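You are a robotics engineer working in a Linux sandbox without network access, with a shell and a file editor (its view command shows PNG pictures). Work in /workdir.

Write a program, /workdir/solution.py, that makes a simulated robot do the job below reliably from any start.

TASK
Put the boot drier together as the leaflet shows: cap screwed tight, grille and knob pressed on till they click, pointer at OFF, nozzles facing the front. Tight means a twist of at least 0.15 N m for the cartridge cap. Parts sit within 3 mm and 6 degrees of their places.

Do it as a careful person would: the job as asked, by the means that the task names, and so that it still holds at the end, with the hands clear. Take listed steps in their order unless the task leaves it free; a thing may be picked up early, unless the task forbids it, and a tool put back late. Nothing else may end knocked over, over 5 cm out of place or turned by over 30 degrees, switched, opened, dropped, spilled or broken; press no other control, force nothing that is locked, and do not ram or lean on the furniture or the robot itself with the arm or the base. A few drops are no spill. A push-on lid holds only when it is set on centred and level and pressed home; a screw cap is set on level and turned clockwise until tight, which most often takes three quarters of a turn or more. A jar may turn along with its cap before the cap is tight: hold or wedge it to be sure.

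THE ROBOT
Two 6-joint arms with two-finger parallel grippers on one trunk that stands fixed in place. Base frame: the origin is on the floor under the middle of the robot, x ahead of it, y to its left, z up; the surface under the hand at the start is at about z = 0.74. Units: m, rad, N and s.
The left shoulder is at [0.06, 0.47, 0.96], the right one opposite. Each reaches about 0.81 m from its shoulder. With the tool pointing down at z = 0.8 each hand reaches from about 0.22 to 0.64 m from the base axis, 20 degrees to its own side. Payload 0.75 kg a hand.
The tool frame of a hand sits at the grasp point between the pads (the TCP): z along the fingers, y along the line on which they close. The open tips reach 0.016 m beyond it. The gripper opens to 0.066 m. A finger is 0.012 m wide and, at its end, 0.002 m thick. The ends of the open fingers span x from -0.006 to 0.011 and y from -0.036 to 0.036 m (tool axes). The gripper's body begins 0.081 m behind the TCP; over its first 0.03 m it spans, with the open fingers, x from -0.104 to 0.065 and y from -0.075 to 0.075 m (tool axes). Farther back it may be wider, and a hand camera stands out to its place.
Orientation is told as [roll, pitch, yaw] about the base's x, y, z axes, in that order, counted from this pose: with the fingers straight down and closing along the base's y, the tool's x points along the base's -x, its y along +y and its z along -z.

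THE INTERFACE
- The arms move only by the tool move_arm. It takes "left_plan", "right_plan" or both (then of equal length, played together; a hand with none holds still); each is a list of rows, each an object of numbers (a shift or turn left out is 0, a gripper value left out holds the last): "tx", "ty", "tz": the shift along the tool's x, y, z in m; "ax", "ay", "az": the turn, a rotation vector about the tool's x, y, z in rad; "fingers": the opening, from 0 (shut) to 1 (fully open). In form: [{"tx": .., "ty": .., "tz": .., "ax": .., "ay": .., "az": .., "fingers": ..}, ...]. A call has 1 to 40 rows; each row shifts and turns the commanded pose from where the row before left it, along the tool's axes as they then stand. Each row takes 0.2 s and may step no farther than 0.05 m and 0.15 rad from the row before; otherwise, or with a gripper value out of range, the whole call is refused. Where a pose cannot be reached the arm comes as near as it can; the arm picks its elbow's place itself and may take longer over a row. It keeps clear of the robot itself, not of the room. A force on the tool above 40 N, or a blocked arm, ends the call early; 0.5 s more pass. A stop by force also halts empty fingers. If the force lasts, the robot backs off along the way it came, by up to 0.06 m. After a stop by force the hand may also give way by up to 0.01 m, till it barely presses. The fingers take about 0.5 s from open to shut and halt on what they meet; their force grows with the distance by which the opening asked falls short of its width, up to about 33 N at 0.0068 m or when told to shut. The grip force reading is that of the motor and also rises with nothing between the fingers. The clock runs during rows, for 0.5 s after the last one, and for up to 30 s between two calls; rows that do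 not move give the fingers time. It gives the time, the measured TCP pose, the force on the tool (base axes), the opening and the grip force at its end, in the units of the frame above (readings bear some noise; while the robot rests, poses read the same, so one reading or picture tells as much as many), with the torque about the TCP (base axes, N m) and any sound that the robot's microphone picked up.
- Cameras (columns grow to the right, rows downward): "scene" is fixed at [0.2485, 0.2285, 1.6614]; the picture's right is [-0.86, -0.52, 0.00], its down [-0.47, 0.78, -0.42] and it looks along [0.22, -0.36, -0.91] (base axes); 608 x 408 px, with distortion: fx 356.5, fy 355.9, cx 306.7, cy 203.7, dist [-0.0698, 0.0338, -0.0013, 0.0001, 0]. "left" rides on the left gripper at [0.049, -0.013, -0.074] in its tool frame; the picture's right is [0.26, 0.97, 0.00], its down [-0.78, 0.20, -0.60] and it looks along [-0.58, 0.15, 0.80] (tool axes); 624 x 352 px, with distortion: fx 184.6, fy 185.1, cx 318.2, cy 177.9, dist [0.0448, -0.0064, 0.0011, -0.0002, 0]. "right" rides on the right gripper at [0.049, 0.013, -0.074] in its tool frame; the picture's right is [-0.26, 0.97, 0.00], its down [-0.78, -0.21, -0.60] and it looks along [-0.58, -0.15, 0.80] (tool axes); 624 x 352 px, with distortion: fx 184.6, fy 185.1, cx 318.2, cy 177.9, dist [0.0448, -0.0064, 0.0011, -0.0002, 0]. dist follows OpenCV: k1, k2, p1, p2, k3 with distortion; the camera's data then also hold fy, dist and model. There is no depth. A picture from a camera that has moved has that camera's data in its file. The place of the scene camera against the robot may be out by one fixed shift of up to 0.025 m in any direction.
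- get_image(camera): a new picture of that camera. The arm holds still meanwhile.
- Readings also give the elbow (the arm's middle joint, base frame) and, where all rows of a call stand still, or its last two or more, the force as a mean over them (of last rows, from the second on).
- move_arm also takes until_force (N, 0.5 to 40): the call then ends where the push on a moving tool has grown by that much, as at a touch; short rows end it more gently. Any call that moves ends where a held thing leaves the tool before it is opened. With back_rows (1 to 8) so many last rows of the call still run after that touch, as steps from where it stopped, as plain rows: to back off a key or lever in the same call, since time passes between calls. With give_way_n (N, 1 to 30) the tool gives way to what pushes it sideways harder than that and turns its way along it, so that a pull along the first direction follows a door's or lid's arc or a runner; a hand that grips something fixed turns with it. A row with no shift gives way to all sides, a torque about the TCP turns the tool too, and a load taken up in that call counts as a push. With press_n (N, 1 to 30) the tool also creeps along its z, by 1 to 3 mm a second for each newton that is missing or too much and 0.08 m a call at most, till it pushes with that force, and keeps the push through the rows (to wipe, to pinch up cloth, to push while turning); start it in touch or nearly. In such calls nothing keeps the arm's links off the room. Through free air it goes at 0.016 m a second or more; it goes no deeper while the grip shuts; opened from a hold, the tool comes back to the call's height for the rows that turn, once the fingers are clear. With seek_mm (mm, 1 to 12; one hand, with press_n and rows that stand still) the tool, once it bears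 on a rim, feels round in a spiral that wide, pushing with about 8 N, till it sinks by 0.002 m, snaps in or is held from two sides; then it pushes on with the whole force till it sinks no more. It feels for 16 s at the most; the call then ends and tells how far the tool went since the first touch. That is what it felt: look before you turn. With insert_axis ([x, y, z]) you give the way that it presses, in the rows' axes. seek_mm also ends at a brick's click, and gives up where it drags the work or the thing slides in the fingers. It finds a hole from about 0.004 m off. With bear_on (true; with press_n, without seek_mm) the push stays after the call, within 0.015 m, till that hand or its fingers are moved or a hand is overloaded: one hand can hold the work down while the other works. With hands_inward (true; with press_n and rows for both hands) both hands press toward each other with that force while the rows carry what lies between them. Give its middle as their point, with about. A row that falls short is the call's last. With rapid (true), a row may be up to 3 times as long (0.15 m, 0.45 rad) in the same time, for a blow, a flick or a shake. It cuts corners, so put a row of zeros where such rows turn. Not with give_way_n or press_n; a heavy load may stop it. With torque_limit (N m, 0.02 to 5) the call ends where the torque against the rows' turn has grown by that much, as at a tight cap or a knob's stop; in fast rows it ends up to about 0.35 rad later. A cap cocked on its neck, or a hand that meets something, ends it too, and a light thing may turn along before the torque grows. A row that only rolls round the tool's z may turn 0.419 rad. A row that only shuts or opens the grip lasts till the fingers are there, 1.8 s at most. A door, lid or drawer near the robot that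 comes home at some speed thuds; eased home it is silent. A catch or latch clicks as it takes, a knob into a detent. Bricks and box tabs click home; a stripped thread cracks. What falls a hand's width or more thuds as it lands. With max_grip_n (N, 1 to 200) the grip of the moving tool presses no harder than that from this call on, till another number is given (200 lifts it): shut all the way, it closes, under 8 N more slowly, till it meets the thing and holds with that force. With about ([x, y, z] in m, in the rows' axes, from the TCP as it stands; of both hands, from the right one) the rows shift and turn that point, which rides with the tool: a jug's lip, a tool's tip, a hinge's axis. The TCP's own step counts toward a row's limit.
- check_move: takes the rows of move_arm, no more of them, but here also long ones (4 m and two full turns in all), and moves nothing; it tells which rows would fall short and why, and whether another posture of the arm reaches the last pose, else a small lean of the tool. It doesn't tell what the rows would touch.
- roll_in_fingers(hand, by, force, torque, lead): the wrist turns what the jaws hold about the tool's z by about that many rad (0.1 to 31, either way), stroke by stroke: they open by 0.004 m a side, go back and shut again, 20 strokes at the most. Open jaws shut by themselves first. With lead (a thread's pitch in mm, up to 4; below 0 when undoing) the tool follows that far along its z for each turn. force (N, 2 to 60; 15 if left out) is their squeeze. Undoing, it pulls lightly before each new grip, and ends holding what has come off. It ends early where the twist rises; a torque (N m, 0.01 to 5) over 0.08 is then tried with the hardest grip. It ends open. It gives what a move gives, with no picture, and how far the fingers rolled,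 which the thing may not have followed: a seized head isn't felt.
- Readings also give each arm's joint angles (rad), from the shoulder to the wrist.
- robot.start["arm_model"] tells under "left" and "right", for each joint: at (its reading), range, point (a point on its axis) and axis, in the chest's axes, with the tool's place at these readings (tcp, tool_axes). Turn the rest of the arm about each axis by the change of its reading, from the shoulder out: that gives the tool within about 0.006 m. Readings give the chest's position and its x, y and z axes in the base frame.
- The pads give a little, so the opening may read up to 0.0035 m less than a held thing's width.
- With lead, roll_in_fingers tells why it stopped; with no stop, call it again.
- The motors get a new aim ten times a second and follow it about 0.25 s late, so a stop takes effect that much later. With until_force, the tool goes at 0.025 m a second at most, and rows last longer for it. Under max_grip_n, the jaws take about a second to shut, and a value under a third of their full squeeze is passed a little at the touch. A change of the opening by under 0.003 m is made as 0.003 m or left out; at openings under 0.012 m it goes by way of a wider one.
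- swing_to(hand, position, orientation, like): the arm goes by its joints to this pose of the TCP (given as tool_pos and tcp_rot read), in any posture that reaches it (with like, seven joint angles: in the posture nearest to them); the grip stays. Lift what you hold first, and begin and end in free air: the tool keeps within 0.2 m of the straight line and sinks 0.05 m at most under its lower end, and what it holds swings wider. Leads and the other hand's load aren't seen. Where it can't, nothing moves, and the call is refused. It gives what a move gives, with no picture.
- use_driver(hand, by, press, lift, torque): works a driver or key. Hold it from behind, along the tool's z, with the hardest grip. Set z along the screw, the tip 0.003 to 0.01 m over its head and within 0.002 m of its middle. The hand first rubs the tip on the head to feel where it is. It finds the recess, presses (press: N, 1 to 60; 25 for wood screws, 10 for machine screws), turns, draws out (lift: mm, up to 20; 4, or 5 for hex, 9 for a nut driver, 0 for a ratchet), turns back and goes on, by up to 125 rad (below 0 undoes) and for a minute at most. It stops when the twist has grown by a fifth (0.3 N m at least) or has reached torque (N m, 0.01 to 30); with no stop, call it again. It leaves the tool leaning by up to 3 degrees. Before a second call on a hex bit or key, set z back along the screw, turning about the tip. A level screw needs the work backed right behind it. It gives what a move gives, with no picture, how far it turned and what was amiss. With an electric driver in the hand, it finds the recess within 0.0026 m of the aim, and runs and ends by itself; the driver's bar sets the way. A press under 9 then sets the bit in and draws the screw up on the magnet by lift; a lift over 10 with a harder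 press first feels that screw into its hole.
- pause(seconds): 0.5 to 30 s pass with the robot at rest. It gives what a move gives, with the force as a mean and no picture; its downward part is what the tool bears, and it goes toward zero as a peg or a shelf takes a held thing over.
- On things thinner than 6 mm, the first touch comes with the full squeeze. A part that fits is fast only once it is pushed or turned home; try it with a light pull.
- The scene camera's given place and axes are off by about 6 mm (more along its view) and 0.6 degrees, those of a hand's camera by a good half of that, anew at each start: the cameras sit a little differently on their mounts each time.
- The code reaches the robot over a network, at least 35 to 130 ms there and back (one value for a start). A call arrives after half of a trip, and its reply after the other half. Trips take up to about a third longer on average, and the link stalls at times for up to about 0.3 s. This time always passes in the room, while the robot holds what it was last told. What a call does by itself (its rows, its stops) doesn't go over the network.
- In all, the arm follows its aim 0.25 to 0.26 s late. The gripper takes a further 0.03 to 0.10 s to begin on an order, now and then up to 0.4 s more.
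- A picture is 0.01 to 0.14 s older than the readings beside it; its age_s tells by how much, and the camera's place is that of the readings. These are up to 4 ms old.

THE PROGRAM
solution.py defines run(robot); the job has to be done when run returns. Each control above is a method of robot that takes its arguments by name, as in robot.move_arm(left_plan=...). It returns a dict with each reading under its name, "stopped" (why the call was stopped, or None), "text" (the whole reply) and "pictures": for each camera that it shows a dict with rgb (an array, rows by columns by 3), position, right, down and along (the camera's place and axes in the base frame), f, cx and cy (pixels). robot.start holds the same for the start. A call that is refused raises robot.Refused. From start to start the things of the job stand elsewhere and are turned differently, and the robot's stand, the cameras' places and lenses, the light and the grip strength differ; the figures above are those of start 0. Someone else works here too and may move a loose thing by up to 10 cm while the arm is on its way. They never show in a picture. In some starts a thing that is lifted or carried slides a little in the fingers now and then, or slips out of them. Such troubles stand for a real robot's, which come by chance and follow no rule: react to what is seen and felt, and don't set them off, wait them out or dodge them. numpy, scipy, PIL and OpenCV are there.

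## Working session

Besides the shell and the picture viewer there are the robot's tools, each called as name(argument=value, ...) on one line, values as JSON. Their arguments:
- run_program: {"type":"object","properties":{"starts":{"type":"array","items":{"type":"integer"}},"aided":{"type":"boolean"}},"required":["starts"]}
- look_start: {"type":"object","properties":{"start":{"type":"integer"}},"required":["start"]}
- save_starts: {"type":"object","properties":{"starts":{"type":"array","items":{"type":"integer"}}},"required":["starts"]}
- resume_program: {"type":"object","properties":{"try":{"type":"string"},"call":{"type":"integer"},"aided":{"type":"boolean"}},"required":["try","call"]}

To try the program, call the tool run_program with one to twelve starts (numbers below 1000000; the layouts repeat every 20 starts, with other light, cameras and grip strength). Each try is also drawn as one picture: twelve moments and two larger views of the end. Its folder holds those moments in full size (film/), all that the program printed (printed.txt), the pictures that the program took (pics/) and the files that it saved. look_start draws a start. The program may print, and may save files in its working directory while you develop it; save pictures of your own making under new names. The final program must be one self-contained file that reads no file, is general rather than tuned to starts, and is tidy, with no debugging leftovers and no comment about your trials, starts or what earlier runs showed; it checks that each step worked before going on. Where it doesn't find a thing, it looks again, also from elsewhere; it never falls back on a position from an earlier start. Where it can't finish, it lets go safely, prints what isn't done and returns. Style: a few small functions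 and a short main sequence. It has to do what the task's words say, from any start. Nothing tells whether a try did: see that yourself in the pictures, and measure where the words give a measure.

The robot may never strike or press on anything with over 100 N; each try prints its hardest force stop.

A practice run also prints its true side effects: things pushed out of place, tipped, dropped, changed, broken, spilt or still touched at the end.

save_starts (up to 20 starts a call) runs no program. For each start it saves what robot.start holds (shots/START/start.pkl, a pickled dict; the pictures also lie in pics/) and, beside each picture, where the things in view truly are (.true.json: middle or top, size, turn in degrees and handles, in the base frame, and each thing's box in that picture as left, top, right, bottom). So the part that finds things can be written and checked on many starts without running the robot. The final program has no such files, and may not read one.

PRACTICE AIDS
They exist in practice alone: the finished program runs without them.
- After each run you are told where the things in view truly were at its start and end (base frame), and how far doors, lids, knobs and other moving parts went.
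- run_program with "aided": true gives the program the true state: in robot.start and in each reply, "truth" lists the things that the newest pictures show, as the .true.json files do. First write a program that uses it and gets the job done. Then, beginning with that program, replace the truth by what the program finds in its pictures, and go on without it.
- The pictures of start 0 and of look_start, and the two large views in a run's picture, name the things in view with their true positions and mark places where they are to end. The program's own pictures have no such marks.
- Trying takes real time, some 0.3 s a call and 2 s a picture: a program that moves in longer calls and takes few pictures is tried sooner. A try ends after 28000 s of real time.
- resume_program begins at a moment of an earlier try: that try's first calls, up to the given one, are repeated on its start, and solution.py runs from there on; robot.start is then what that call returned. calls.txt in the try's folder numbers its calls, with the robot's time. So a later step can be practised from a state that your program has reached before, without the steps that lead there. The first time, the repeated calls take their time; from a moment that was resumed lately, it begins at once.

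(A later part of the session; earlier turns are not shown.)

run_program(starts=[52,44])

```text
start 52: the program ran to its end; ended at 757 s after 332 calls; force stops 1, the hardest at 40 N; side effects: none; picture: runs/017_start52/film.png
truly, at the start (base frame, m): boot drier base middle [0.365, 0.065, 0.775], turned -90.0 degrees; pleated air filter middle [0.213, 0.252, 0.75], turned -95.0 degrees; scent cartridge middle [0.226, 0.184, 0.765], turned 123.0 degrees; drip catcher middle [0.319, -0.168, 0.749], turned -99.0 degrees; air duct middle [0.488, 0.191, 0.819], turned 68.0 degrees; shoe nozzle middle [0.485, 0.285, 0.774], turned -122.0 degrees; air duct middle [0.501, -0.229, 0.819], turned -115.0 degrees; shoe nozzle middle [0.435, -0.133, 0.774], turned -61.0 degrees; duct brace middle [0.218, 0.03, 0.747], turned -88.0 degrees; filter grille middle [0.324, 0.322, 0.747], turned -168.0 degrees; cartridge cap middle [0.375, 0.248, 0.753], turned -76.0 degrees; timer knob middle [0.226, -0.154, 0.75], turned -156.0 degrees; suede brush middle [0.318, -0.315, 0.749], turned -90.0 degrees; spare laces middle [0.395, -0.315, 0.748], turned -90.0 degrees; red polish tin middle [0.235, -0.315, 0.748], turned -90.0 degrees; leaflet middle [0.64, 0.019, 0.88], turned -90.0 degrees
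truly, at the end (base frame, m): boot drier base middle [0.366, 0.065, 0.775], turned -90.0 degrees; pleated air filter middle [0.406, 0.064, 0.799], turned 90.0 degrees; drip catcher middle [0.326, 0.066, 0.802], turned 90.0 degrees; air duct middle [0.407, 0.144, 0.853], turned -90.0 degrees; shoe nozzle middle [0.404, 0.145, 0.947], turned -90.0 degrees; air duct middle [0.406, -0.016, 0.853], turned -90.0 degrees; shoe nozzle middle [0.403, -0.015, 0.947], turned -90.0 degrees; duct brace middle [0.407, 0.064, 0.906], turned 90.0 degrees; filter grille middle [0.406, 0.065, 0.808], turned 89.0 degrees; cartridge cap middle [0.327, 0.162, 0.814], turned 165.0 degrees; timer knob middle [0.322, -0.031, 0.811], turned -92.0 degrees; tongue of the washed left trainer middle [0.362, 0.552, 0.828], turned to -0.0 degrees (shut 0.0, open 50.0); green lace strap middle [0.245, 0.437, 0.757], turned -90.0 degrees; white lace strap middle [0.285, 0.437, 0.757], turned -90.0 degrees; red lace strap middle [0.325, 0.437, 0.757], turned -90.0 degrees; blue lace strap middle [0.365, 0.437, 0.757], turned -90.0 degrees
truly, parts that move: tongue of the washed left trainer turns from 0 (shut) to 50 (open) degrees: -0 at the start, -0 to -0 on the way, -0 at the end; brown box left front ear turns from 90 (shut) to 0 (open) degrees: -0 at the start, -0 to -0 on the way, -0 at the end; brown box left lid wing turns from 90 (shut) to 0 (open) degrees: 0 at the start, 0 to 0 on the way, 0 at the end; brown box left back ear turns from 90 (shut) to 0 (open) degrees: 0 at the start, 0 to 0 on the way, 0 at the end
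calls 331 real 703 s
The boot drier is put together.

start 44: the program ran to its end; ended at 751 s after 326 calls; force stops 0; side effects: none; picture: runs/017_start44/film.png
truly, at the start (base frame, m): boot drier base middle [0.415, 0.015, 0.775], turned -90.0 degrees; pleated air filter middle [0.552, 0.066, 0.75], turned 164.0 degrees; scent cartridge middle [0.289, 0.215, 0.765], turned -141.0 degrees; drip catcher middle [0.37, -0.237, 0.749], turned -71.0 degrees; air duct middle [0.55, 0.242, 0.819], turned -83.0 degrees; shoe nozzle middle [0.473, 0.215, 0.774], turned 166.0 degrees; air duct middle [0.518, -0.25, 0.819], turned 171.0 degrees; shoe nozzle middle [0.525, -0.167, 0.774], turned 148.0 degrees; duct brace middle [0.264, 0.034, 0.747], turned -86.0 degrees; filter grille middle [0.37, 0.253, 0.747], turned -100.0 degrees; cartridge cap middle [0.458, 0.295, 0.753], turned -92.0 degrees; timer knob middle [0.269, -0.192, 0.75], turned -173.0 degrees; red polish tin middle [0.285, -0.365, 0.748], turned -90.0 degrees; suede brush middle [0.368, -0.365, 0.749], turned -90.0 degrees; spare laces middle [0.445, -0.365, 0.748], turned -90.0 degrees; white lace strap middle [0.335, 0.387, 0.757], turned -90.0 degrees
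truly, at the end (base frame, m): boot drier base middle [0.414, 0.015, 0.775], turned -90.0 degrees; pleated air filter middle [0.455, 0.015, 0.799], turned 90.0 degrees; drip catcher middle [0.375, 0.015, 0.802], turned 90.0 degrees; air duct middle [0.454, 0.095, 0.853], turned -89.0 degrees; shoe nozzle middle [0.452, 0.094, 0.947], turned -89.0 degrees; air duct middle [0.455, -0.065, 0.853], turned 90.0 degrees; shoe nozzle middle [0.453, -0.066, 0.947], turned -90.0 degrees; duct brace middle [0.455, 0.015, 0.906], turned 90.0 degrees; filter grille middle [0.454, 0.015, 0.808], turned 90.0 degrees; cartridge cap middle [0.374, 0.112, 0.819], turned 39.0 degrees; timer knob middle [0.371, -0.082, 0.811], turned -95.0 degrees; green lace strap middle [0.295, 0.387, 0.757], turned -90.0 degrees; white lace strap middle [0.335, 0.387, 0.757], turned -90.0 degrees; red polish tin middle [0.285, -0.365, 0.748], turned -90.0 degrees; brown box left front ear middle [0.31, -0.467, 0.741], turned to -0.0 degrees (shut 90.0, open 0.0); red lace strap middle [0.375, 0.387, 0.757], turned -90.0 degrees
truly, parts that move: tongue of the washed left trainer turns from 0 (shut) to 50 (open) degrees: -0 at the start, -0 to -0 on the way, -0 at the end; brown box left side turns from 90 (shut) to 0 (open) degrees: 0 at the start, 0 to 0 on the way, 0 at the end; brown box left back ear turns from 90 (shut) to 0 (open) degrees: 0 at the start, 0 to 0 on the way, 0 at the end; brown box left front ear turns from 90 (shut) to 0 (open) degrees: -0 at the start, -0 to -0 on the way, -0 at the end
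calls 325 real 687 s
The boot drier is put together.
```

```bash
cd /workdir && ls && wc -l src/* && cat runs/017_start44/log.txt | head -400
```

```text
b1.py
b2.py
b3.py
cal0.py
cal1.pkl
dbg.py
dev.py
e1.py
e10.py
e11.py
e2.py
e3.py
e4.py
e5.py
e6.py
e7.py
e8.py
e9.py
f1.py
f2.py
f3.py
fit.py
geo.py
k1.py
k2.py
k3.py
k4.py
kin.py
lib0.py
masks0.pkl
mount.pkl
o1.txt
o2.txt
p1.py
p2.py
pics
plot.py
pm.py
res0.pkl
res1.pkl
res2.pkl
runs
sheet.py
shots
solution.py
src
start0
sv.py
t1.py
t10.py
t11.py
t12.py
t13.py
t14.py
t15.py
t16.py
t17.py
t18.py
t19.py
t2.py
t20.py
t21.py
t3.py
t4.py
t5.py
t6.py
t7.py
t8.py
t9.py
truth.py
v
views0.pkl
   81 src/a_geo.py
  134 src/b_shapes.py
  181 src/c_view.py
   42 src/d_kin.py
  130 src/e_arm.py
  104 src/f_parts.py
  234 src/g_plan.py
  160 src/h_find.py
  301 src/i_job.py
 1367 total
 32 leaflet 0.59 [ -0.5 190.1]
 32   find air duct 0.71 [-228.   135.9    0.3 -172.7]
 32   find air duct 0.71 [265.3 104.2   0.1  80.6]
 32   find shoe nozzle 0.79 [-197.4   58.1    0.  -104. ]
 32   find shoe nozzle 0.83 [ 184.   108.8   -0.2 -121.9]
 32   find brace 0.74 [ -18.8 -151.1    0.2    3.9]
 32   find drip catcher 0.69 [251.8 -44.6  -0.2  19.9]
 32   find grille 0.94 [-238.3  -45.5   -0.1  170.4]
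 32   find cap 0.89 [-280.3   43.1   -0.1   83.4]
 32   find filter 0.77 [-50.4 137.7  -0.3  74.5]
 32   find cartridge 0.83 [-200.2 -126.2   -0.    98.1]
 32   find knob 0.80 [ 207.3 -146.1   -0.1  -91.9]
 32 filter left angle 0 w 42 h 14 aside -12 ahead 0 lean 15 cost 0.8 to [ 0.  40.1 50.5  0. ] call 32
 35    sight 0.75 177 [ 0.9  1.6  0.2  0.1 -0.  -0.3] #0
 36    at 52 [ 0.2 -0.5  2. ]
 37    sight 0.86 189 [ 0.1 -0.5  0.5  0.1 -0.   0. ] #1
 38    at 34 [-1.5 -0.9 -3.3]
 39    sight 0.77 207 [ 0.3  0.4 -0.   0.  -0.   0.1] #2
 40    at 16 [-0.5  0.3 -0.5]
 41    sight 0.76 226 [-1.   0.3  0.3 -0.  -0.   0. ] #3
 42     settle [1.3 2.2 0.5]
 42    at 0 [1.2 2.1 0.5]
 43    shut 40.6 of 42.0
 46    held 0.77 237 [ 1.  -0.   0.2  0.1 -0.6 -0.1] slid 0.77 237 [ 1.   0.   0.2  0.2 -0.6 -0.1] #4
 46    drier 0.74 481 [-0.2  0.7  0.6 -0.3  0.  -0.2]
 48    held 0.78 238 [-0.  -0.   0.  -0.1 -0.1 -0.1] slid 0.79 236 [-0.   0.   0.  -0.1 -0.1 -0.1] #5
 48    drier 0.73 487 [-0.4  0.8  0.5 -0.4 -0.  -0.1]
 49     settle [-0.5  0.6 -1.2]
 50    dip [ 0.5 -0.9 -4.8] [0.6, 0.5, 3.2]
 51    lower 1.0 [3.2, -2.1, 11.0]
 52    lower 1.0 [5.0, -5.6, 13.3]
 55    drier 0.76 550 [-0.4  0.3  0.9 -0.1  0.  -0.1]
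 55    after 0.90 156 [ 0.4  0.2 -1.2 -0.1  0.1  0.1] other 0.92 155 [ 0.7  0.3 -1.6 -0.1 -0.   0.1] #6
 55 grille left angle 0 w 51 h 8 aside 0 ahead 0 lean 15 cost 0.6 to [ 0.  40.1 60.   0. ] call 55
 58    sight 0.97 374 [ 1.7  0.5  0.5 -0.   0.1  0.2] #7
 59    at 52 [ 0.2 -0.4 -1.8]
 60    sight 0.96 446 [-0.  -0.   0.5 -0.   0.  -0. ] #8
 61    at 34 [-1.1  0.4  0.7]
 62    sight 0.96 494 [ 0.3  0.1  0.5 -0.1  0.  -0.1] #9
 63    at 16 [-0.  -0.5  0.5]
 64    sight 0.95 556 [-0.1 -0.2 -0.  -0.1  0.   0. ] #10
 65     settle [ 1.  -0.3 -1.4]
 65    at 0 [ 1.1 -0.2 -1.4]
 66    shut 50.2 of 51.0
 69    held 0.86 626 [ 0.1  0.  -0.1 -0.2 -0.  -0.3] slid 0.86 626 [ 0.1  0.  -0.1 -0.2 -0.1 -0.3] #11
 69    drier 0.67 433 [-0.6  0.8  0.4 -0.4 -0.1 -0.2]
 71    held 0.90 627 [-0.1  0.   0.  -0.1 -0.2 -0. ] slid 0.90 627 [-0.1  0.   0.1 -0.1 -0.2 -0. ] #12
 71    drier 0.73 407 [-0.2  1.1  0.6 -0.7  0.  -0.1]
 72     settle [-0.  -0.7 -0.6]
 73    dip [-0.  -0.9 -5.8] [1.5, -1.9, 3.8]
 74       [move_arm] heard: snap
 74    press 18 0.4 [-0.8, 2.5, 20.9] snap
 77    drier 0.77 515 [ 0.1  0.8  0.3 -0.3 -0.  -0. ]
 77    after 0.96 433 [-0.1 -0.4  0.8  0.3 -0.   0.2] other 0.97 431 [-0.2 -0.4  0.9  0.4  0.   0.3] #13
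 77 cartridge left angle 0 w 25 h 44 aside 0 ahead 0 lean -8 cost 0.1 to [-97. -40.  30.   0.] call 77
 80    sight 0.81 56 [ 1.2  0.8  0.2 -0.  -0.  -0. ] #14
 81    at 52 [1.5 0.6 0.9]
 82    sight 0.80 62 [ 0.1  0.1  0.2 -0.  -0.  -0. ] #15
 83    at 34 [ 1.2  0.1 -0.6]
 84    sight 0.84 73 [ 0.1  0.2  0.5 -0.  -0.   0. ] #16
 85    at 16 [ 1.6 -1.  -0.1]
 86    sight 0.85 84 [ 0.3 -0.2  0.2 -0.  -0.1  0. ] #17
 87     settle [ 1.4  0.9 -0.1]
 87    at 0 [ 1.5  1.  -0.1]
 88    shut 23.4 of 25.0
 91    held 0.83 81 [-0.2  0.  -0.4  0.7  0.1 -0. ] slid 0.88 81 [-0.2  0.1 -0.4  1.   0.4 -0. ] #18
 91    drier 0.88 374 [-0.6  0.3  0.5  0.1  0.1 -0. ]
 93    held 0.87 81 [-0.   0.  -0.   0.5  0.3 -0. ] slid 0.89 82 [-0.   0.   0.1  0.5  0.3 -0. ] #19
 93    drier 0.88 375 [-1.   0.1  0.5  0.1  0.1  0. ]
 94     settle [-1.   1.9 -0. ]
 95     settle [ 0.6 -0.8 -0.6]
 96     settle [-0.   1.9  1.8]
 97     settle [ 0.3 -0.2 -0.1]
 98    dip [ 0.1 -0.2 -7.1] [1.6, -1.6, 3.6]
 99    lower 0.8 [-0.6, -1.6, 9.9]
102    drier 0.83 598 [-0.4 -0.1  0.3  0.2  0.1  0. ]
102    after 0.94 44 [ 0.2  0.3  0.3 -0.2  0.1  0. ] other 0.94 44 [-0.3  0.2  1.3 -0.2  0.5  0.2] #20
102 cap left angle 30 w 42 h 17 aside 0 ahead 0 lean 0 cost 0.2 to [-97.  -40.   60.5   0. ] call 102
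105    sight 0.86 93 [ 0.2  0.2  0.5 -0.1  0.   0. ] #21
106    at 52 [-0.6  2.3  2.4]
107    sight 0.85 104 [-0.   0.6  0.5 -0.1  0.   0. ] #22
108    at 34 [ 0.8  0.4 -0.6]
109    sight 0.87 118 [ 0.   0.   0.1 -0.1  0.1 -0. ] #23
110    at 16 [-0.2 -1.4 -0.6]
111    sight 0.85 132 [-0.2  0.2 -0.2 -0.1  0.  -0. ] #24
112     settle [1.2 1.9 1. ]
112    at 0 [1.2 1.9 1. ]
113    shut 40.3 of 42.0
116    held 0.72 151 [-0.1  0.   0.4  0.  -0.2 -0.1] slid 0.73 150 [-0.1  0.   0.4  0.1 -0.2 -0.1] #25
116    drier 0.91 542 [-0.4  0.5  1.7 -0.1  0.2 -0.1]
118    held 0.73 151 [ 0.1  0.  -0.2  0.   0.  -0.3] slid 0.73 151 [ 0.1  0.  -0.2  0.1 -0.  -0.3] #26
118    drier 0.91 572 [-0.6  0.4  1.2  0.   0.2 -0.2]
119     settle [-1.4  0.4 -1.1]
120     settle [ 0.1 -0.7 -1.9]
121    dip [-0.6  0.3 -3.9] [-2.7, 0.0, 5.9]
122       [roll_in_fingers] fingers rolled: 2.496 / strokes: 5
122    roll [  5.    1.5 -13. ] 2.496
123       [roll_in_fingers] fingers rolled: 0.052 / strokes: 3 / stopped: the arm has no room for the strokes
123    roll [  3.6   2.6 -12.7] 0.052
124       [roll_in_fingers] fingers rolled: 0.052 / strokes: 3 / stopped: the arm has no room for the strokes
124    roll [ -0.    3.7 -13.2] 0.052
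125       [roll_in_fingers] fingers rolled: 0.052 / strokes: 3 / stopped: the arm has no room for the strokes
125    roll [  2.6   1.6 -12.8] 0.052
127       [move_arm] left hand out of reach, approached as far as the arm can: row 10 (row 10: joint 6 at its end (1 is at the shoulder); short by 0.009 m and 0.017 rad)
128    drier 0.76 507 [-1.3 -1.6 -0.   0.1 -0.6  0.4]
128    after 0.47 114 [-0.8 -0.3  0.9 -0.1 -0.4  0.2] other 0.82 118 [0.3 0.1 5.1 1.4 0.1 2.9] #27
128 drip catcher right angle 0 w 50 h 13 aside 0 ahead 0 lean 8 cost 0.1 to [  0.  -40.   53.5 180. ] call 128
132    sight 0.77 415 [ 0.7 -1.1  1.4  0.1  0.1 -0.9] #28
133    at 52 [-1.3 -0.1  1.9]
134    sight 0.77 456 [-0.3  0.8  0.4  0.   0.1  0.1] #29
135    at 34 [1.4 0.6 0.5]
136    sight 0.68 522 [-0.   0.   0.3 -0.   0.1 -0.1] #30
137    at 16 [-0.5 -0.6 -0. ]
138    sight 0.66 571 [-0.  -0.2 -0.1 -0.1 -0.  -0. ] #31
139     settle [ 0.1 -0.5  0.1]
139    at 0 [ 0.1 -0.5  0.1]
140    shut 48.6 of 50.0
143    held 0.65 628 [ 0.5  0.   0.1 -1.   0.2 -0.2] slid 0.65 628 [ 0.5  0.   0.1 -1.   0.2 -0.2] #32
143    drier 0.83 768 [ 0.1  0.2  1.1 -0.2 -0.2 -0.1]
145    held 0.63 628 [ 0.   0.  -0.1 -0.1 -0.1 -0. ] slid 0.63 628 [ 0.   0.  -0.1 -0.1 -0.1 -0. ] #33
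145    drier 0.80 787 [ 0.5 -0.1  0.6 -0.2 -0.   0. ]
146     settle [ 1.3 -1.1 -1.8]
147     settle [-1.2  1.2 -1.1]
148     settle [ 0.4 -2.  -2.9]
149     settle [ 1.1 -0.4 -5.5]
151    dip [-2.  -1.   0.3] [3.6, 4.5, 4.1]
152       [move_arm] the right tool went since the first touch: [-0.0009, -0.0022, -0.0033] / stopped in row 3 (right hand): it sank and bears again, or is held from two sides; the commanded pose is now the measured one
152    seek [ 0.5  0.1 -4.2]
153    lower 4.3 [-8.8, -13.1, -0.4]
154    lower 5.6 [-11.6, -14.7, 2.2]
156    held 0.65 630 [ 0.   0.   0.1 -0.2 -1.7 -0. ] slid 0.66 631 [ 0.   0.   0.1 -0.2 -1.8 -0. ] #34
156    drier 0.72 797 [ 0.9  0.   0.7 -0.1  0.2  0.3]
157     settle [ 0.4 -0.   7.3]
158     settle [-1.1  0.7  4.6]
159     settle [-0.5 -0.5  0.7]
160    dip [-0.7 -0.1 -5.6] [1.7, 2.4, 6.9]
161    lower 0.4 [-0.6, 0.6, 10.0]
164    drier 0.82 830 [ 0.3 -0.1  0.2 -0.2 -0.2  0.1]
164    after 0.81 299 [ 0.1  0.1  0.2  0.1 -0.3  0.3] other 0.78 382 [ 2.5 -0.8  1.8 -3.6  1.7  0.4] #35
164 knob right angle 240 w 30 h 10 aside 0 ahead 0 lean -8 cost 0.1 to [ 97.  -43.3  61.    0. ] call 164
167    sight 0.79 105 [-0.5  0.6  1.  -0.  -0.1  8.6] #36
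168    at 52 [-1.5 -1.1  2.7]
169    sight 0.83 117 [ 0.   0.1  0.3  0.  -0.   0.5] #37
170    at 34 [-0.2  0.3 -0.3]
171    sight 0.88 129 [ 0.1 -0.1  0.1 -0.  -0.  -0. ] #38
172    at 16 [-0.1  0.6  0.3]
173    sight 0.86 149 [0.1 0.1 0.1 0.  0.  0.1] #39
174     settle [1.1 0.  1.1]
174    at 0 [ 1.1 -0.   1.1]
175    shut 30.7 of 30.0
178    held 0.74 156 [-0.3  0.   0.1  0.1  0.8 -0.2] slid 0.74 157 [-0.2  0.  -0.1  0.2  1.3 -0.2] #40
178    drier 0.86 1051 [ 1.3  0.2  1.4 -0.5 -0.   0.3]
180    held 0.73 157 [-0.   0.  -0.1  0.   0.1  0.2] slid 0.73 158 [ 0.2 -0.  -0.9 -0.1  0.5  0.8] #41
180    drier 0.87 1163 [ 1.4  0.3  1.  -0.5 -0.1  0.3]
181     settle [-0.8 -1.4  0.7]
182     settle [ 1.   2.  -0.1]
183     settle [-0.1 -0.  -0.6]
184    dip [-0.1  1.  -1.4] [1.4, 2.3, 13.8]
185       [move_arm] the right tool went since the first touch: [-0.0008, -0.0002, -0.0073] / stopped in row 3 (right hand): it sank and bears again, or is held from two sides; the commanded pose is now the measured one
185    seek [ 0.1  0.1 -8.7]
186    press 18 -0.3 [-4.4, -7.0, 20.7] 
187    press 30 -4.6 [-12.4, -15.9, 30.8] 
188       [move_arm] heard: snap
190    drier 0.83 1156 [ 1.5  0.4  1.2 -0.5 -0.   0.3]
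190    after 0.86 130 [ 0.6 -0.4 -0.   0.5 -0.4 -5.1] other 0.86 130 [ 0.6 -0.4 -0.2  0.9 -0.7 -5.2] #42
190 air duct left angle 180 w 36 h 110 aside 0 ahead 0 lean 8 cost 0.1 to [-80.   40.1  34.  180. ] call 190
194    sight 0.70 384 [ 0.   1.7  1.3  0.1 -0.  -0.1] #43
195    at 52 [-1.1 -1.1 -8.4]
196    sight 0.76 320 [-0.3 -0.2 -0.1 -0.1 -0.   0.3] #44
197    at 34 [0.5 0.4 5. ]
198    sight 0.75 342 [ 0.3 -0.4  0.4 -0.1 -0.  -0.2] #45
199    at 16 [ 0.4 -0.5  2.4]
200    sight 0.73 394 [-0.1  0.1  0.   0.   0.1  0.1] #46
201     settle [ 0.8 -0.4 -2.4]
202     settle [-0.9 -1.6 -2.6]
203     settle [1.4 0.9 2. ]
203    at 0 [1.3 0.9 2. ]
204    shut 34.9 of 36.0
207    held 0.70 463 [ 0.  -0.1 -0.3 -0.3  0.  -0. ] slid 0.71 463 [ 0.  -0.1 -0.2 -0.3  0.  -0. ] #47
207    drier 0.68 358 [-0.2 -0.7  1.3  0.1  0.2  0.2]
209    held 0.72 463 [-0.  0. -0.  0.  0. -0.] slid 0.72 463 [-0.  0. -0.  0.  0. -0.] #48
209    drier 0.74 350 [-0.4 -0.9  0.8  0.1  0.2  0.3]
210     settle [-0.7  1.5  1.4]
211     settle [ 2.1 -1.6  0.6]
212     settle [-0.3  0.5  0.6]
213    dip [ 0.5 -0.  -6.1] [1.8, -1.2, 4.2]
214    lower 0.7 [3.5, -0.8, 9.9]
217    drier 0.72 467 [-0.3 -1.1  0.8  0.2  0.2  0.2]
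217    after 0.79 268 [ 0.  -0.5  0.3 -0.2  0.  -0.2] other 0.79 268 [ 0.1 -0.5  0.3 -0.2  0.  -0.2] #49
217 air duct right angle 90 w 50 h 110 aside 0 ahead 0 lean 8 cost 0.1 to [80.  40.1 34.   0. ] call 217
221    sight 0.74 301 [-1.3 -0.1  0.9 -0.1  0.1 -0.1] #50
222    at 52 [ 1.5  0.6 -3.2]
223    sight 0.71 334 [0.1 0.2 0.4 0.1 0.1 0.1] #51
224    at 34 [ 0.2 -0.1  3.7]
225    sight 0.66 367 [ 0.2 -0.1 -0.1 -0.  -0.   0. ] #52
226    at 16 [-1.9 -0.9 -1.4]
227    sight 0.64 443 [ 0.3  0.   0.1  0.1 -0.1  0.1] #53
228     settle [1.5 0.4 2.4]
229     settle [-0.2  0.9  0.8]
229    at 0 [-0.1  0.9  0.8]
230    shut 49.0 of 50.0
233    held 0.64 500 [ 0.9  0.  -0.4  0.3  0.5 -0.1] slid 0.64 499 [ 1.   0.  -0.5  0.4  0.5 -0.1] #54
233    drier 0.82 768 [-0.6  0.7  1.2  0.2 -0.1  0.5]
235    held 0.65 497 [ 0.1 -0.  -0.2  0.   0.1 -0.2] slid 0.65 497 [ 0.1 -0.  -0.2  0.   0.1 -0.2] #55
235    drier 0.88 755 [-0.3  0.2  0.8 -0.  -0.2  0.4]
236     settle [-0.5 -0.9  2.2]
237     settle [ 0.3 -1.3 -3.5]
238     settle [-0.3  0.3  3. ]
239     settle [ 1.3 -1.1 -5.5]
241    dip [-0.5  0.4 -4.7] [-1.3, -0.5, 1.9]
242    lower -0.6 [2.1, 2.9, 9.4]
245    drier 0.80 775 [-0.4  0.4  0.5 -0.4  0.   0.4]
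245    after 0.71 284 [ 0.1  0.1  0.  -0.   0.  -0.3] other 0.72 286 [ 0.2  0.3  0.1  0.1  0.  -0.3] #56
245 brace left angle 0 w 22 h 7 aside 15 ahead 0 lean -15 cost 1.5 to [  0.   40.1 159.  180. ] call 245
249    sight 0.77 404 [-1.1  1.1  0.6 -0.2  0.2 -0.1] #57
250    at 52 [-0.8 -1.6 -5.4]
251    sight 0.83 442 [ 0.1 -0.6  0.   0.1  0.   0.2] #58
252    at 34 [ 0.5  0.5 -1.1]
253    sight 0.82 462 [ 0.3  0.1 -0.3  0.1 -0.   0. ] #59
254    at 16 [0.2 0.8 3. ]
255    sight 0.77 497 [-0.1  0.   0.2  0.1 -0.1  0.1] #60
256     settle [2.6 1.3 6.5]
257     settle [-0.6  0.3 -0. ]
257    at 0 [-0.6  0.3 -0. ]
258    shut 20.8 of 21.5
261    held 0.75 469 [-0.3 -0.1  0.1  0.4 -0.1 -0.1] slid 0.75 470 [-0.2 -0.1  0.1  0.4 -0.1 -0.1] #61
261    drier 0.76 529 [-1.1  0.2  0.9  0.1 -0.3  0.2]
263    held 0.78 472 [0.2 0.  0.2 0.  0.2 0. ] slid 0.79 471 [0.3 0.  0.2 0.  0.3 0. ] #62
263    drier 0.72 644 [-1.1  0.4  0.5 -0.1 -0.1  0. ]
264     settle [-0.1 -0.1 -0.2]
265    dip [-0.4 -0.1 -4.8] [3.9, -4.1, 3.0]
266    lower 5.0 [1.2, -1.9, 3.3]
267    lower 1.0 [4.8, -3.9, 9.4]
270    drier 0.78 797 [-1.1 -0.3  0.3  0.2 -0.1  0.2]
270    after 0.70 335 [ 0.5  1.   0.3 -0.5 -0.   0.5] other 0.72 271 [ 0.9  0.2  0.4 -4.3  0.3  0.5] #63
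270 shoe nozzle left angle 270 w 50 h 12 aside 0 ahead 0 lean -8 cost 0.2 to [-80.   40.1 172.    0. ] call 270
273    sight 0.90 104 [ 1.  -1.5 -0.  -0.1  0.   0.8] #64
274    at 52 [ 0.4 -0.8 -1.6]
275    sight 0.85 112 [-0.1 -0.7  0.1 -0.3 -0.  -0.1] #65
276    at 34 [0.6 0.8 1.6]
277    sight 0.79 132 [-0.2  1.2  1.4  0.4  0.1  0.3] #66
278    at 16 [ 0.2 -0.7  0.2]
279    sight 0.81 163 [-0.   0.1  0.   0.2  0.1 -0.4] #67
280     settle [ 0.7  0.4 -0.6]
280    at 0 [ 0.6  0.4 -0.6]
281    shut 48.6 of 49.5
285    held 0.78 205 [-0.7  0.1  0.4 -0.3 -0.3 -0.1] slid 0.79 205 [-0.7  0.1  0.4 -0.3 -0.3 -0. ] #68
285    drier 0.70 700 [-0.4 -0.3  2.1 -0.2  0.3  0.2]
287    held 0.79 205 [-0. -0.  0. -0.  0.  0.] slid 0.79 205 [-0. -0. -0. -0.  0.  0.] #69
287    drier 0.69 749 [-0.8 -0.5  1.9 -0.1  0.1  0.2]
288     settle [0.2 0.7 3.1]
289     settle [-1.2 -0.   0.4]
290     settle [0.7 0.5 0.1]
291     settle [ 0.2 -0.2 -0.4]
292    dip [-0.6 -0.  -9.4] [4.6, -5.0, 3.9]
293    lower 0.8 [-1.6, 0.9, 2.0]
294    lower 0.9 [-2.6, 3.2, 1.0]
297    drier 0.76 959 [-0.4 -0.9  1.5  0.1  0.3  0.4]
297    after 0.91 93 [0.  0.7 0.2 0.4 0.  0.5] other 0.92 94 [-0.1  0.8  0.2  0.4  0.1  0.5] #70
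297 shoe nozzle right angle 90 w 50 h 12 aside 0 ahead 0 lean 8 cost 1.9 to [ 80.   40.1 172.    0. ] call 297
301    sight 0.81 230 [-0.7 -0.4  1.  -0.1  0.1  0.1] #71
302    at 52 [ 1.3 -1.6 -6.8]
303    sight 0.81 269 [-0.6 -0.3  0.6  0.   0.1  0. ] #72
304    at 34 [-0.3 -0.3  0.7]
305    sight 0.81 289 [ 0.1 -0.1 -0.1 -0.1  0.2  0. ] #73
306    at 16 [-0.6  0.3  2.2]
307    sight 0.74 344 [-0.3  0.1  0.1  0.1  0.   0.1] #74
308     settle [0.6 0.  4.8]
309     settle [-0.6  4.   4. ]
310     settle [2.2 0.3 1. ]
310    at 0 [2.1 0.3 1. ]
311    shut 49.0 of 49.5
314    held 0.60 440 [-0.2  0.2  0.5 -1.5 -0.2  0.1] slid 0.61 439 [-0.2  0.2  0.5 -1.5 -0.2  0.1] #75
314    drier 0.76 982 [ 0.1  1.4  1.1 -0.4  0.3  0.5]
316    held 0.62 442 [ 0.1 -0.   0.2 -0.  -0.3 -0.2] slid 0.62 442 [ 0.1 -0.   0.2  0.  -0.3 -0.2] #76
316    drier 0.77 1027 [ 0.2  1.4  0.9 -0.4  0.3  0.5]
317     settle [ 1.6  0.7 -2.8]
318     settle [-0.2 -0.6  3.9]
319     settle [-0.   0.  -1.3]
320    dip [ 0.5  0.6 -4.9] [5.3, 7.0, 4.9]
321    lower 1.1 [11.0, 12.6, 15.7]
322    lower 1.2 [-15.0, -15.3, -3.5]
325    drier 0.75 854 [-0.6  1.5  1.3 -0.3 -0.1  0.6]
325    after 0.78 222 [ 0.8 -0.8  0.1  0.   0.3 -0.2] other 0.78 223 [ 0.9 -0.8  0.2  0.   0.3 -0.2] #77
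```

```bash
cd /workdir && cat src/i_job.py dev.py dbg.py
```

```text
# ---------------------------------------------------------------- getting about and looking

def travel(arm, scene, q):
    """Takes the hand, and what it holds, to the posture q by a clear way."""
    load = apply(arm.held, arm.part.corners) if arm.part else NO_POINTS
    path = route(arm, arm.q, q, scene.blocks(arm.part), arm.opening, load)
    insist(arm, arm.follow(path) if path else "there is no clear way")


def insist(arm, stopped):
    """Makes sure that a move went through and that the hand still holds its part."""
    if arm.part and arm.opening < max(arm.width - 5 * MM, 1.5 * MM):
        part, arm.part = arm.part, None
        part.pose = arm.tool() @ arm.held
        part.lose()
        raise Trouble("the " + part.name + " is not in the fingers")
    if stopped:
        raise Trouble("the " + arm.hand + " hand stopped: " + stopped)


def resting(arm):
    return np.array([-0.25 * arm.side, -0.55, 1.75, 0, 1.85, -0.25 * arm.side])


def make_way(arms, scene, busy=None):
    for arm in arms:
        if arm is not busy and np.abs(arm.q - resting(arm)).max() > 0.15:
            travel(arm, scene, resting(arm))


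def look_at(arms, scene, point, yaw):
    """A view of a point of the bench from about that direction; None if no hand gets there."""
    blocks = scene.blocks()
    for height, turn, lean, arm in itertools.product((0.17, 0.22, 0.28), (0, 30, -30), (0, 15, -15),
                                                     sorted(arms, key=lambda arm: arm.side * point[0])):
        q = arm.joints(facing(*point[:2], yaw + turn, lean, height))
        if strain(q) < 1 and min(room(arm, q, blocks, WIDE)) > 25 * MM and route(arm, arm.q, q, blocks, arm.opening):
            make_way(arms, scene, arm)
            travel(arm, scene, q)
            return arm.look()


def search(arms, scene, views):
    """Looks for the parts whose place is not known: where they were last, then all over the bench."""
    last = [(part.lost_at, yaw) for part in scene.parts if part.lost_at is not None for yaw in (0, 80, -80)]
    everywhere = [(point, yaw) for yaw in (0, 80) for point in lattice(span(0.24, 0.16), (-0.11, 0.11))]
    for k, (point, yaw) in enumerate(last + everywhere):
        if all(part.pose is not None for part in scene.parts):
            return
        view = look_at(arms, scene, point, yaw)
        views = views[-13:] + [view] * bool(view)
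        if len(views) > 1:
            find_missing(views, scene)


def survey(arms, scene):
    """Calibrates both arms and finds the leaflet and the parts."""
    views = []
    for arm in arms:
        arm.follow([resting(arm)])
    for arm in arms:
        views += tour(arm)
        arm.follow([resting(arm)])
    front = np.mean([apply(arm.mount @ inv(arm.shoulder), [0.165, 0, BENCH]) for arm in arms], 0)
    scene.stand = flat(*front[:2], np.arctan2(*(arms[1].mount - arms[0].mount)[1::-1, 3]))
    scene.leaflet = find_leaflet(views, scene)
    find_missing(views, scene)
    search(arms, scene, views)


def sight_part(view, scene, part, reach):
    """Corrects the part's pose by a close view; it is lost if the view doesn't show it there."""
    screens, turns = scene.screens(part), span(8 * DEG if part.turns < ROUND else 0, 4 * DEG)
    guesses = likely_poses([view], part.shape, [flat(*part.pose[:2, 3], turn) @ pose(part.pose[:3, 3] * UP, part.pose[:3, :3])
                                                for turn in turns], lattice(span(reach, MM), span(reach, MM), [0]), screens, blur=1.2)
    fit = best_fit(view, part.shape, guesses, [0.01, 0.01, MM, 0.005, 0.005, 0.2 if len(turns) > 1 else 1e-3], screens)
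    LOG('   sight %.2f %d' % (fit.score, fit.count), fm(inv(part.pose) @ fit.pose), pic=(view, part, fit.pose, 'sight'))  #D
    if fit.count > 25:
        if fit.score < 0.45:
            part.lose()
            raise Trouble("the " + part.name + " is no longer where it was")
        part.pose = fit.pose


def sight_load(view, arm, grip):
    """Corrects where the part sits in the fingers."""
    shape, T = arm.part.shape, arm.tool() @ arm.held
    spin = 0.15 if arm.part.shape is KNOB else 0.02
    fit = Fit(view, shape, T, [1.5 * MM, 2 * MM, MM, 0.015, 0.015, spin], pivot=grip.pinch, reaches=(6, 4, 3, 2, 2))
    tipped = [T @ grip.pinch @ pose(R=rot(1, angle)) @ inv(grip.pinch) for angle in span(20 * DEG, 5 * DEG)]
    slides = lattice(span(12 * MM, 1.5 * MM), [0], span(12 * MM, 1.5 * MM)) @ (T @ grip.pinch)[:3, :3].T
    slid = best_fit(view, shape, likely_poses([view], shape, tipped, slides), [4 * MM, MM, 4 * MM, 0.02, 0.1, spin],
                    pivot=grip.pinch)
    LOG('   held %.2f %d' % (fit.score, fit.count), fm(inv(T @ grip.pinch) @ fit.pose @ grip.pinch), 'slid %.2f %d' % (slid.score, slid.count), fm(inv(T @ grip.pinch) @ slid.pose @ grip.pinch), pic=(view, arm.part, fit.pose, 'held'))  #D
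    arm.held = inv(arm.tool()) @ (slid if slid.score > fit.score + 0.06 else fit).pose


def sight_drier(view, scene, part, T):
    """The drier's pose by a close view, most exact at the place of the part, which is now at T."""
    about, screens = part.place[:3, 3] + UP * part.depth, apply(T, part.shape.triangles)
    shape, screens = scene.assembly(), np.concatenate([screens, scene.screens(part, fitted=False)])
    fit = Fit(view, shape, scene.drier, [2 * MM] * 3 + [0.008] * 3, screens, pivot=pose(about))
    LOG('   drier %.2f %d' % (fit.score, fit.count), fm(inv(scene.drier @ pose(about)) @ fit.pose @ pose(about)))  #D
    if fit.score < 0.5 and fit.count > 60:
        guesses = [scene.drier @ flat(0, 0, yaw) for yaw in span(12 * DEG, 2 * DEG)]
        likely = likely_poses([view], shape, guesses, lattice(span(0.1, 3 * MM), span(0.1, 3 * MM), [0]), screens)
        moved = best_fit(view, shape, likely, [0.01, 0.01, 2 * MM, 0.008, 0.008, 0.1], screens, pivot=pose(about))
        LOG('   drier moved? %.2f %d' % (moved.score, moved.count), fm(inv(scene.drier) @ moved.pose))  #D
        if moved.score > fit.score + 0.15:
            fit = moved
            scene.move_drier(flat(*fit.pose[:2, 3], yaw_of(fit.pose)))
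    return fit.pose


# ---------------------------------------------------------------- handling a part

def take(arm, scene, part, grip):
    """Closes in on the part in short steps, looking before each, then grips and lifts it."""
    arm.jaws(grip.open)
    travel(arm, scene, arm.joints(backed(part.pose @ grip.pose)))
    for gap, reach in ((52, 12), (34, 4), (16, 4), (0, 4)):
        sight_part(arm.look(), scene, part, reach * MM)
        T = backed(part.pose @ grip.pose, gap * MM)
        insist(arm, arm.line(T) if gap else arm.settle(T, backed(T, 10 * MM), (3 * MM, 2 * MM), TIP))
        LOG('   at', gap, arm.miss(T) * 1000)  #D
    if norm(arm.miss(T, TIP)) > 6 * MM:
        raise Trouble("the hand doesn't get to the " + part.name)
    arm.jaws(0)
    LOG('   shut %.1f of %.1f' % (arm.opening / MM, grip.width / MM))  #D
    if not -4.5 * MM < arm.opening - grip.width < 3 * MM:
        arm.jaws(grip.open)
        part.lose()
        raise Trouble("the fingers missed the " + part.name)
    pinch = apply(inv(part.pose @ grip.pinch), apply(arm.tool(), TIP))
    centred = pose((part.pose @ grip.pinch)[:3, 1] * pinch[1]) @ part.pose
    arm.part, arm.held, arm.width = part, inv(arm.tool()) @ centred, grip.width
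    insist(arm, arm.line(raised(arm.tool(), 20 * MM + part.depth * (part.pose[2, 3] > TOP / 4))))


def let_go(arm):
    """Opens the fingers a little and draws them back."""
    part, arm.part = arm.part, None
    part.pose = arm.tool() @ arm.held
    arm.jaws(arm.width + 12 * MM)
    arm.line(backed(arm.tool()))


def set_down(arm, scene, grip, goal):
    """Stands the part on the bench."""
    part = arm.part
    travel(arm, scene, arm.joints(raised(goal, 25 * MM) @ inv(arm.held)))
    sight_load(arm.look(), arm, grip)
    T = goal @ inv(arm.held)
    insist(arm, arm.settle(raised(T, 6 * MM), raised(T, 16 * MM), (4 * MM, 3 * MM)))
    lower(arm, T)
    let_go(arm)
    part.pose = flat(*part.pose[:2, 3], yaw_of(part.pose))
    sight_part(arm.look(), scene, part, 12 * MM)


def height(arm, seat):
    """How far the part's foot is above where it would be with the tool at seat."""
    return arm.miss(seat, arm.held[:3, 3])[2]


def lower(arm, seat, beyond=1.5 * MM):
    """Lowers the part till it is down or bears on something."""
    for _ in range(2):
        before = height(arm, seat)
        if before > 0.8 * MM:
            arm.line(raised(seat, -beyond), 4 * MM)
            insist(arm, None)
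            LOG('   lower %.1f' % (height(arm, seat) / MM), arm.reply[arm.hand + '_wrist_force'])  #D


def insert(arm, scene, grip, place):
    """Brings the part over its place and feels it in; gives the tool's pose with the part home."""
    part = arm.part
    clear = part.depth + (12 * MM if part.fastening == "screw" else 0)
    travel(arm, scene, arm.joints(raised(scene.drier @ place, clear + 25 * MM) @ inv(arm.held)))
    for attempt in range(5):
        view = arm.look()
        sight_load(view, arm, grip)
        seat = sight_drier(view, scene, part, arm.tool() @ arm.held) @ place @ inv(arm.held)
        above = raised(seat, clear + 11 * MM)
        if attempt:
            insist(arm, arm.settle(raised(seat, part.depth + 2.5 * MM), raised(seat, part.depth + 11 * MM),
                                   (0.8 * MM, 2.5 * MM), arm.held[:3, 3]))
            arm.line(raised(seat, part.depth - 6 * MM), 3 * MM)
            LOG('   dip', arm.miss(raised(seat, part.depth), arm.held[:3, 3]) * 1000, arm.reply[arm.hand + '_wrist_force'])  #D
            if height(arm, seat) > part.depth - 2.5 * MM:
                arm.push(8, seek_mm=4)
                LOG('   seek', arm.miss(raised(seat, part.depth), arm.held[:3, 3]) * 1000)  #D
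            insist(arm, None)
            if height(arm, seat) < part.depth - 2.5 * MM:
                if not part.fastening:
                    lower(arm, seat)
                if part.fastening or height(arm, seat) < 4 * MM:
                    return seat
        insist(arm, arm.line(above))
    raise Trouble("the " + part.name + " doesn't go in")


def click_home(arm, seat):
    """Presses the part down till it clicks."""
    for force in (18, 30):
        if not clicked(arm):
            arm.push(force, 8)
            LOG('   press', force, '%.1f' % (height(arm, seat) / MM), arm.reply[arm.hand + '_wrist_force'], arm.heard)  #D


def clicked(arm):
    return "snap" in arm.heard or "click" in arm.heard


def screw_tight(arm, seat):
    """Turns the cap clockwise till the twist tells that it is tight."""
    for _ in range(4):
        arm.note(arm.robot.roll_in_fingers(hand=arm.hand, by=8.0, force=25, torque=0.3, lead=3))
        arm.lost_aim()
        LOG('   roll', arm.miss(seat, arm.held[:3, 3]) * 1000, arm.reply.get('fingers rolled'))  #D
        if "twist" in str(arm.reply["stopped"]) + arm.reply["text"]:
            return True
    return False


def misplaced(view, scene, part):
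    """How far a part on the drier is from its place: shifts and turns about the place's axes."""
    home = sight_drier(view, scene, part, scene.drier @ part.place) @ part.place
    screens = scene.screens(part)
    guesses = likely_poses([view], part.shape, [home], lattice(*[span(6 * MM, 1.5 * MM)] * 2, span(part.depth + 2 * MM, 2 * MM)), screens)
    fit = Fit(view, part.shape, home, [MM] * 3 + [0.015, 0.015, 0.1], screens)
    other = best_fit(view, part.shape, guesses + [home], [4 * MM] * 3 + [0.1] * 3, screens, reaches=(6, 4, 3, 2, 2))
    LOG('   after %.2f %d' % (fit.score, fit.count), fm(inv(home) @ fit.pose), 'other %.2f %d' % (other.score, other.count), fm(inv(home) @ other.pose), pic=(view, part, fit.pose, 'after'))  #D


def fit_part(arm, scene, grip, goal):
    """Puts the held part in its place, fastens it, and checks it."""
    part, arm.heard = arm.part, ""
    seat = insert(arm, scene, grip, inv(scene.drier) @ goal)
    if part.fastening == "click":
        click_home(arm, seat)
    if part.fastening == "screw":
        screw_tight(arm, seat)
    let_go(arm)
    part.pose = scene.drier @ part.place
    misplaced(arm.look(), scene, part)
    part.fitted = True


def recover(arms, scene):
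    """After trouble: puts down what is held, lifts the hands clear, and looks for what is lost."""
    for arm in arms:
        if arm.part:
            let_go(arm)
        if arm.tool()[2, 3] < 0.25:
            arm.line(backed(arm.tool(), 50 * MM))
    search(arms, scene, [])


def assemble(arms, scene, name):
    """Fits the parts of that name."""
    for _ in range(10):
        parts = [part for part in scene.parts if part.name == name and not part.fitted]
        if not parts:
            return
        if any(part.pose is None for part in parts):
            raise Trouble("the " + name + " is not to be found")
        carry = next_carry(arms, scene, parts)
        LOG(carry.part.name, carry.arm.hand, carry.grip.desc, 'cost %.1f' % carry.cost, 'to', np.r_[carry.goal[:3, 3] * 1000, yaw_of(carry.goal) / DEG], 'call', CALLS[0])  #D
        try:
            make_way(arms, scene, carry.arm)
            carry.part.failed.append((carry.arm.hand, carry.part.pose @ carry.grip.pose))
            take(carry.arm, scene, carry.part, carry.grip)
            if carry.goal[2, 3] < TOP / 4:
                set_down(carry.arm, scene, carry.grip, carry.goal)
            else:
                twin = min(parts, key=lambda part: norm(apply(scene.drier, part.place[:3, 3]) - carry.goal[:3, 3]))
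                carry.part.place, twin.place = twin.place, carry.part.place
                fit_part(carry.arm, scene, carry.grip, carry.goal)
        except Trouble as trouble:
            print("Trying again:", trouble)
            recover(arms, scene)
    raise Trouble("the " + name + " could not be fitted")


def run(robot):
    robot = Spy(robot)  #D
    arms, scene = [Arm(robot, hand) for hand in ("left", "right")], Scene()
    try:
        survey(arms, scene)
        for name in dict.fromkeys(part.name for part in scene.parts):
            assemble(arms, scene, name)
    except Trouble as trouble:
        print("Stopped:", trouble)
    finally:  #D
        DUMP(arms, scene)  #D
    make_way(arms, scene)
    undone = [part.name for part in scene.parts if not part.fitted]
    print("Not done: " + ", ".join(undone) if undone else "The boot drier is put together.")
import pickle,time,sys,glob,json,os,re
MODS=['a_geo','b_shapes','c_view','d_kin','e_arm','f_parts','g_plan','h_find','i_job']
def load(g,n=99):
    g['LOG']=lambda *a,**k:None
    for m in MODS[:n]:
        if os.path.exists(f'/workdir/src/{m}.py'): exec(compile(open(f'/workdir/src/{m}.py').read(),f'/workdir/src/{m}.py','exec'),g)
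    g['np'].set_printoptions(precision=4,suppress=True,linewidth=170)
def build(n,extra):
    s=''.join(open(f'/workdir/src/{m}.py').read().rstrip('\n')+'\n\n' for m in MODS[:n])
    if not extra:s=''.join(l for l in s.splitlines(True) if not l.rstrip().endswith('#D')).rstrip('\n')+'\n'
    for e in extra: s+='\n'+open('/workdir/'+e).read()
    open('/workdir/solution.py','w').write(s)
if __name__=='__main__': build(int(sys.argv[1]),sys.argv[2:])
import pickle,time
CALLS=[0];PICS=[];TEXT=[];TRUE={};T0=time.time()
np.set_printoptions(precision=1,suppress=True,linewidth=170)
def fm(T):x=untwist(T);return np.r_[x[:3]*1000,x[3:]/DEG].round(1)
def LOG(*a,pic=None):
    if pic:
        v,p,T,tag=pic;PICS.append(dict(tag=tag,name=p.name,pic=v.picture,cam=v.camera,fingers=v.fingers,T=T,call=CALLS[0]));a+=('#%d'%(len(PICS)-1),)
    TEXT.append('%3d '%CALLS[0]+' '.join(map(str,a)))
def DUMP(arms,scene):
    open('log.txt','w').write('\n'.join(TEXT)+'\n')
    st=[{k:v for k,v in a.__dict__.items() if k in('mount','offsets','tweak','eye','wood','hand','shoulder')} for a in arms]
    pickle.dump(PICS,open('log.pkl','wb'));pickle.dump((st,scene.drier,scene.leaflet,scene.stand,START),open('state.pkl','wb'))
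    print('calls',CALLS[0],'real %.0f s'%(time.time()-T0))
START=[]
_print=print
def print(*a):_print(*a);TEXT.append('%3d >>> '%CALLS[0]+' '.join(map(str,a)))
class Spy:
    def __init__(s,r):s.r=r;s.start=r.start;s.Refused=r.Refused
    def __getattr__(s,n):
        def f(**kw):
            r=getattr(s.r,n)(**kw);CALLS[0]+=1
            if n!='get_image':
                x=[l for l in r['text'].split('\n') if 'out of reach' in l or not l.startswith(('t:','left','right','chest','stops so far'))]
                if x:LOG('      [%s]'%n,' / '.join(x)[:300])
            return r
        return f
```

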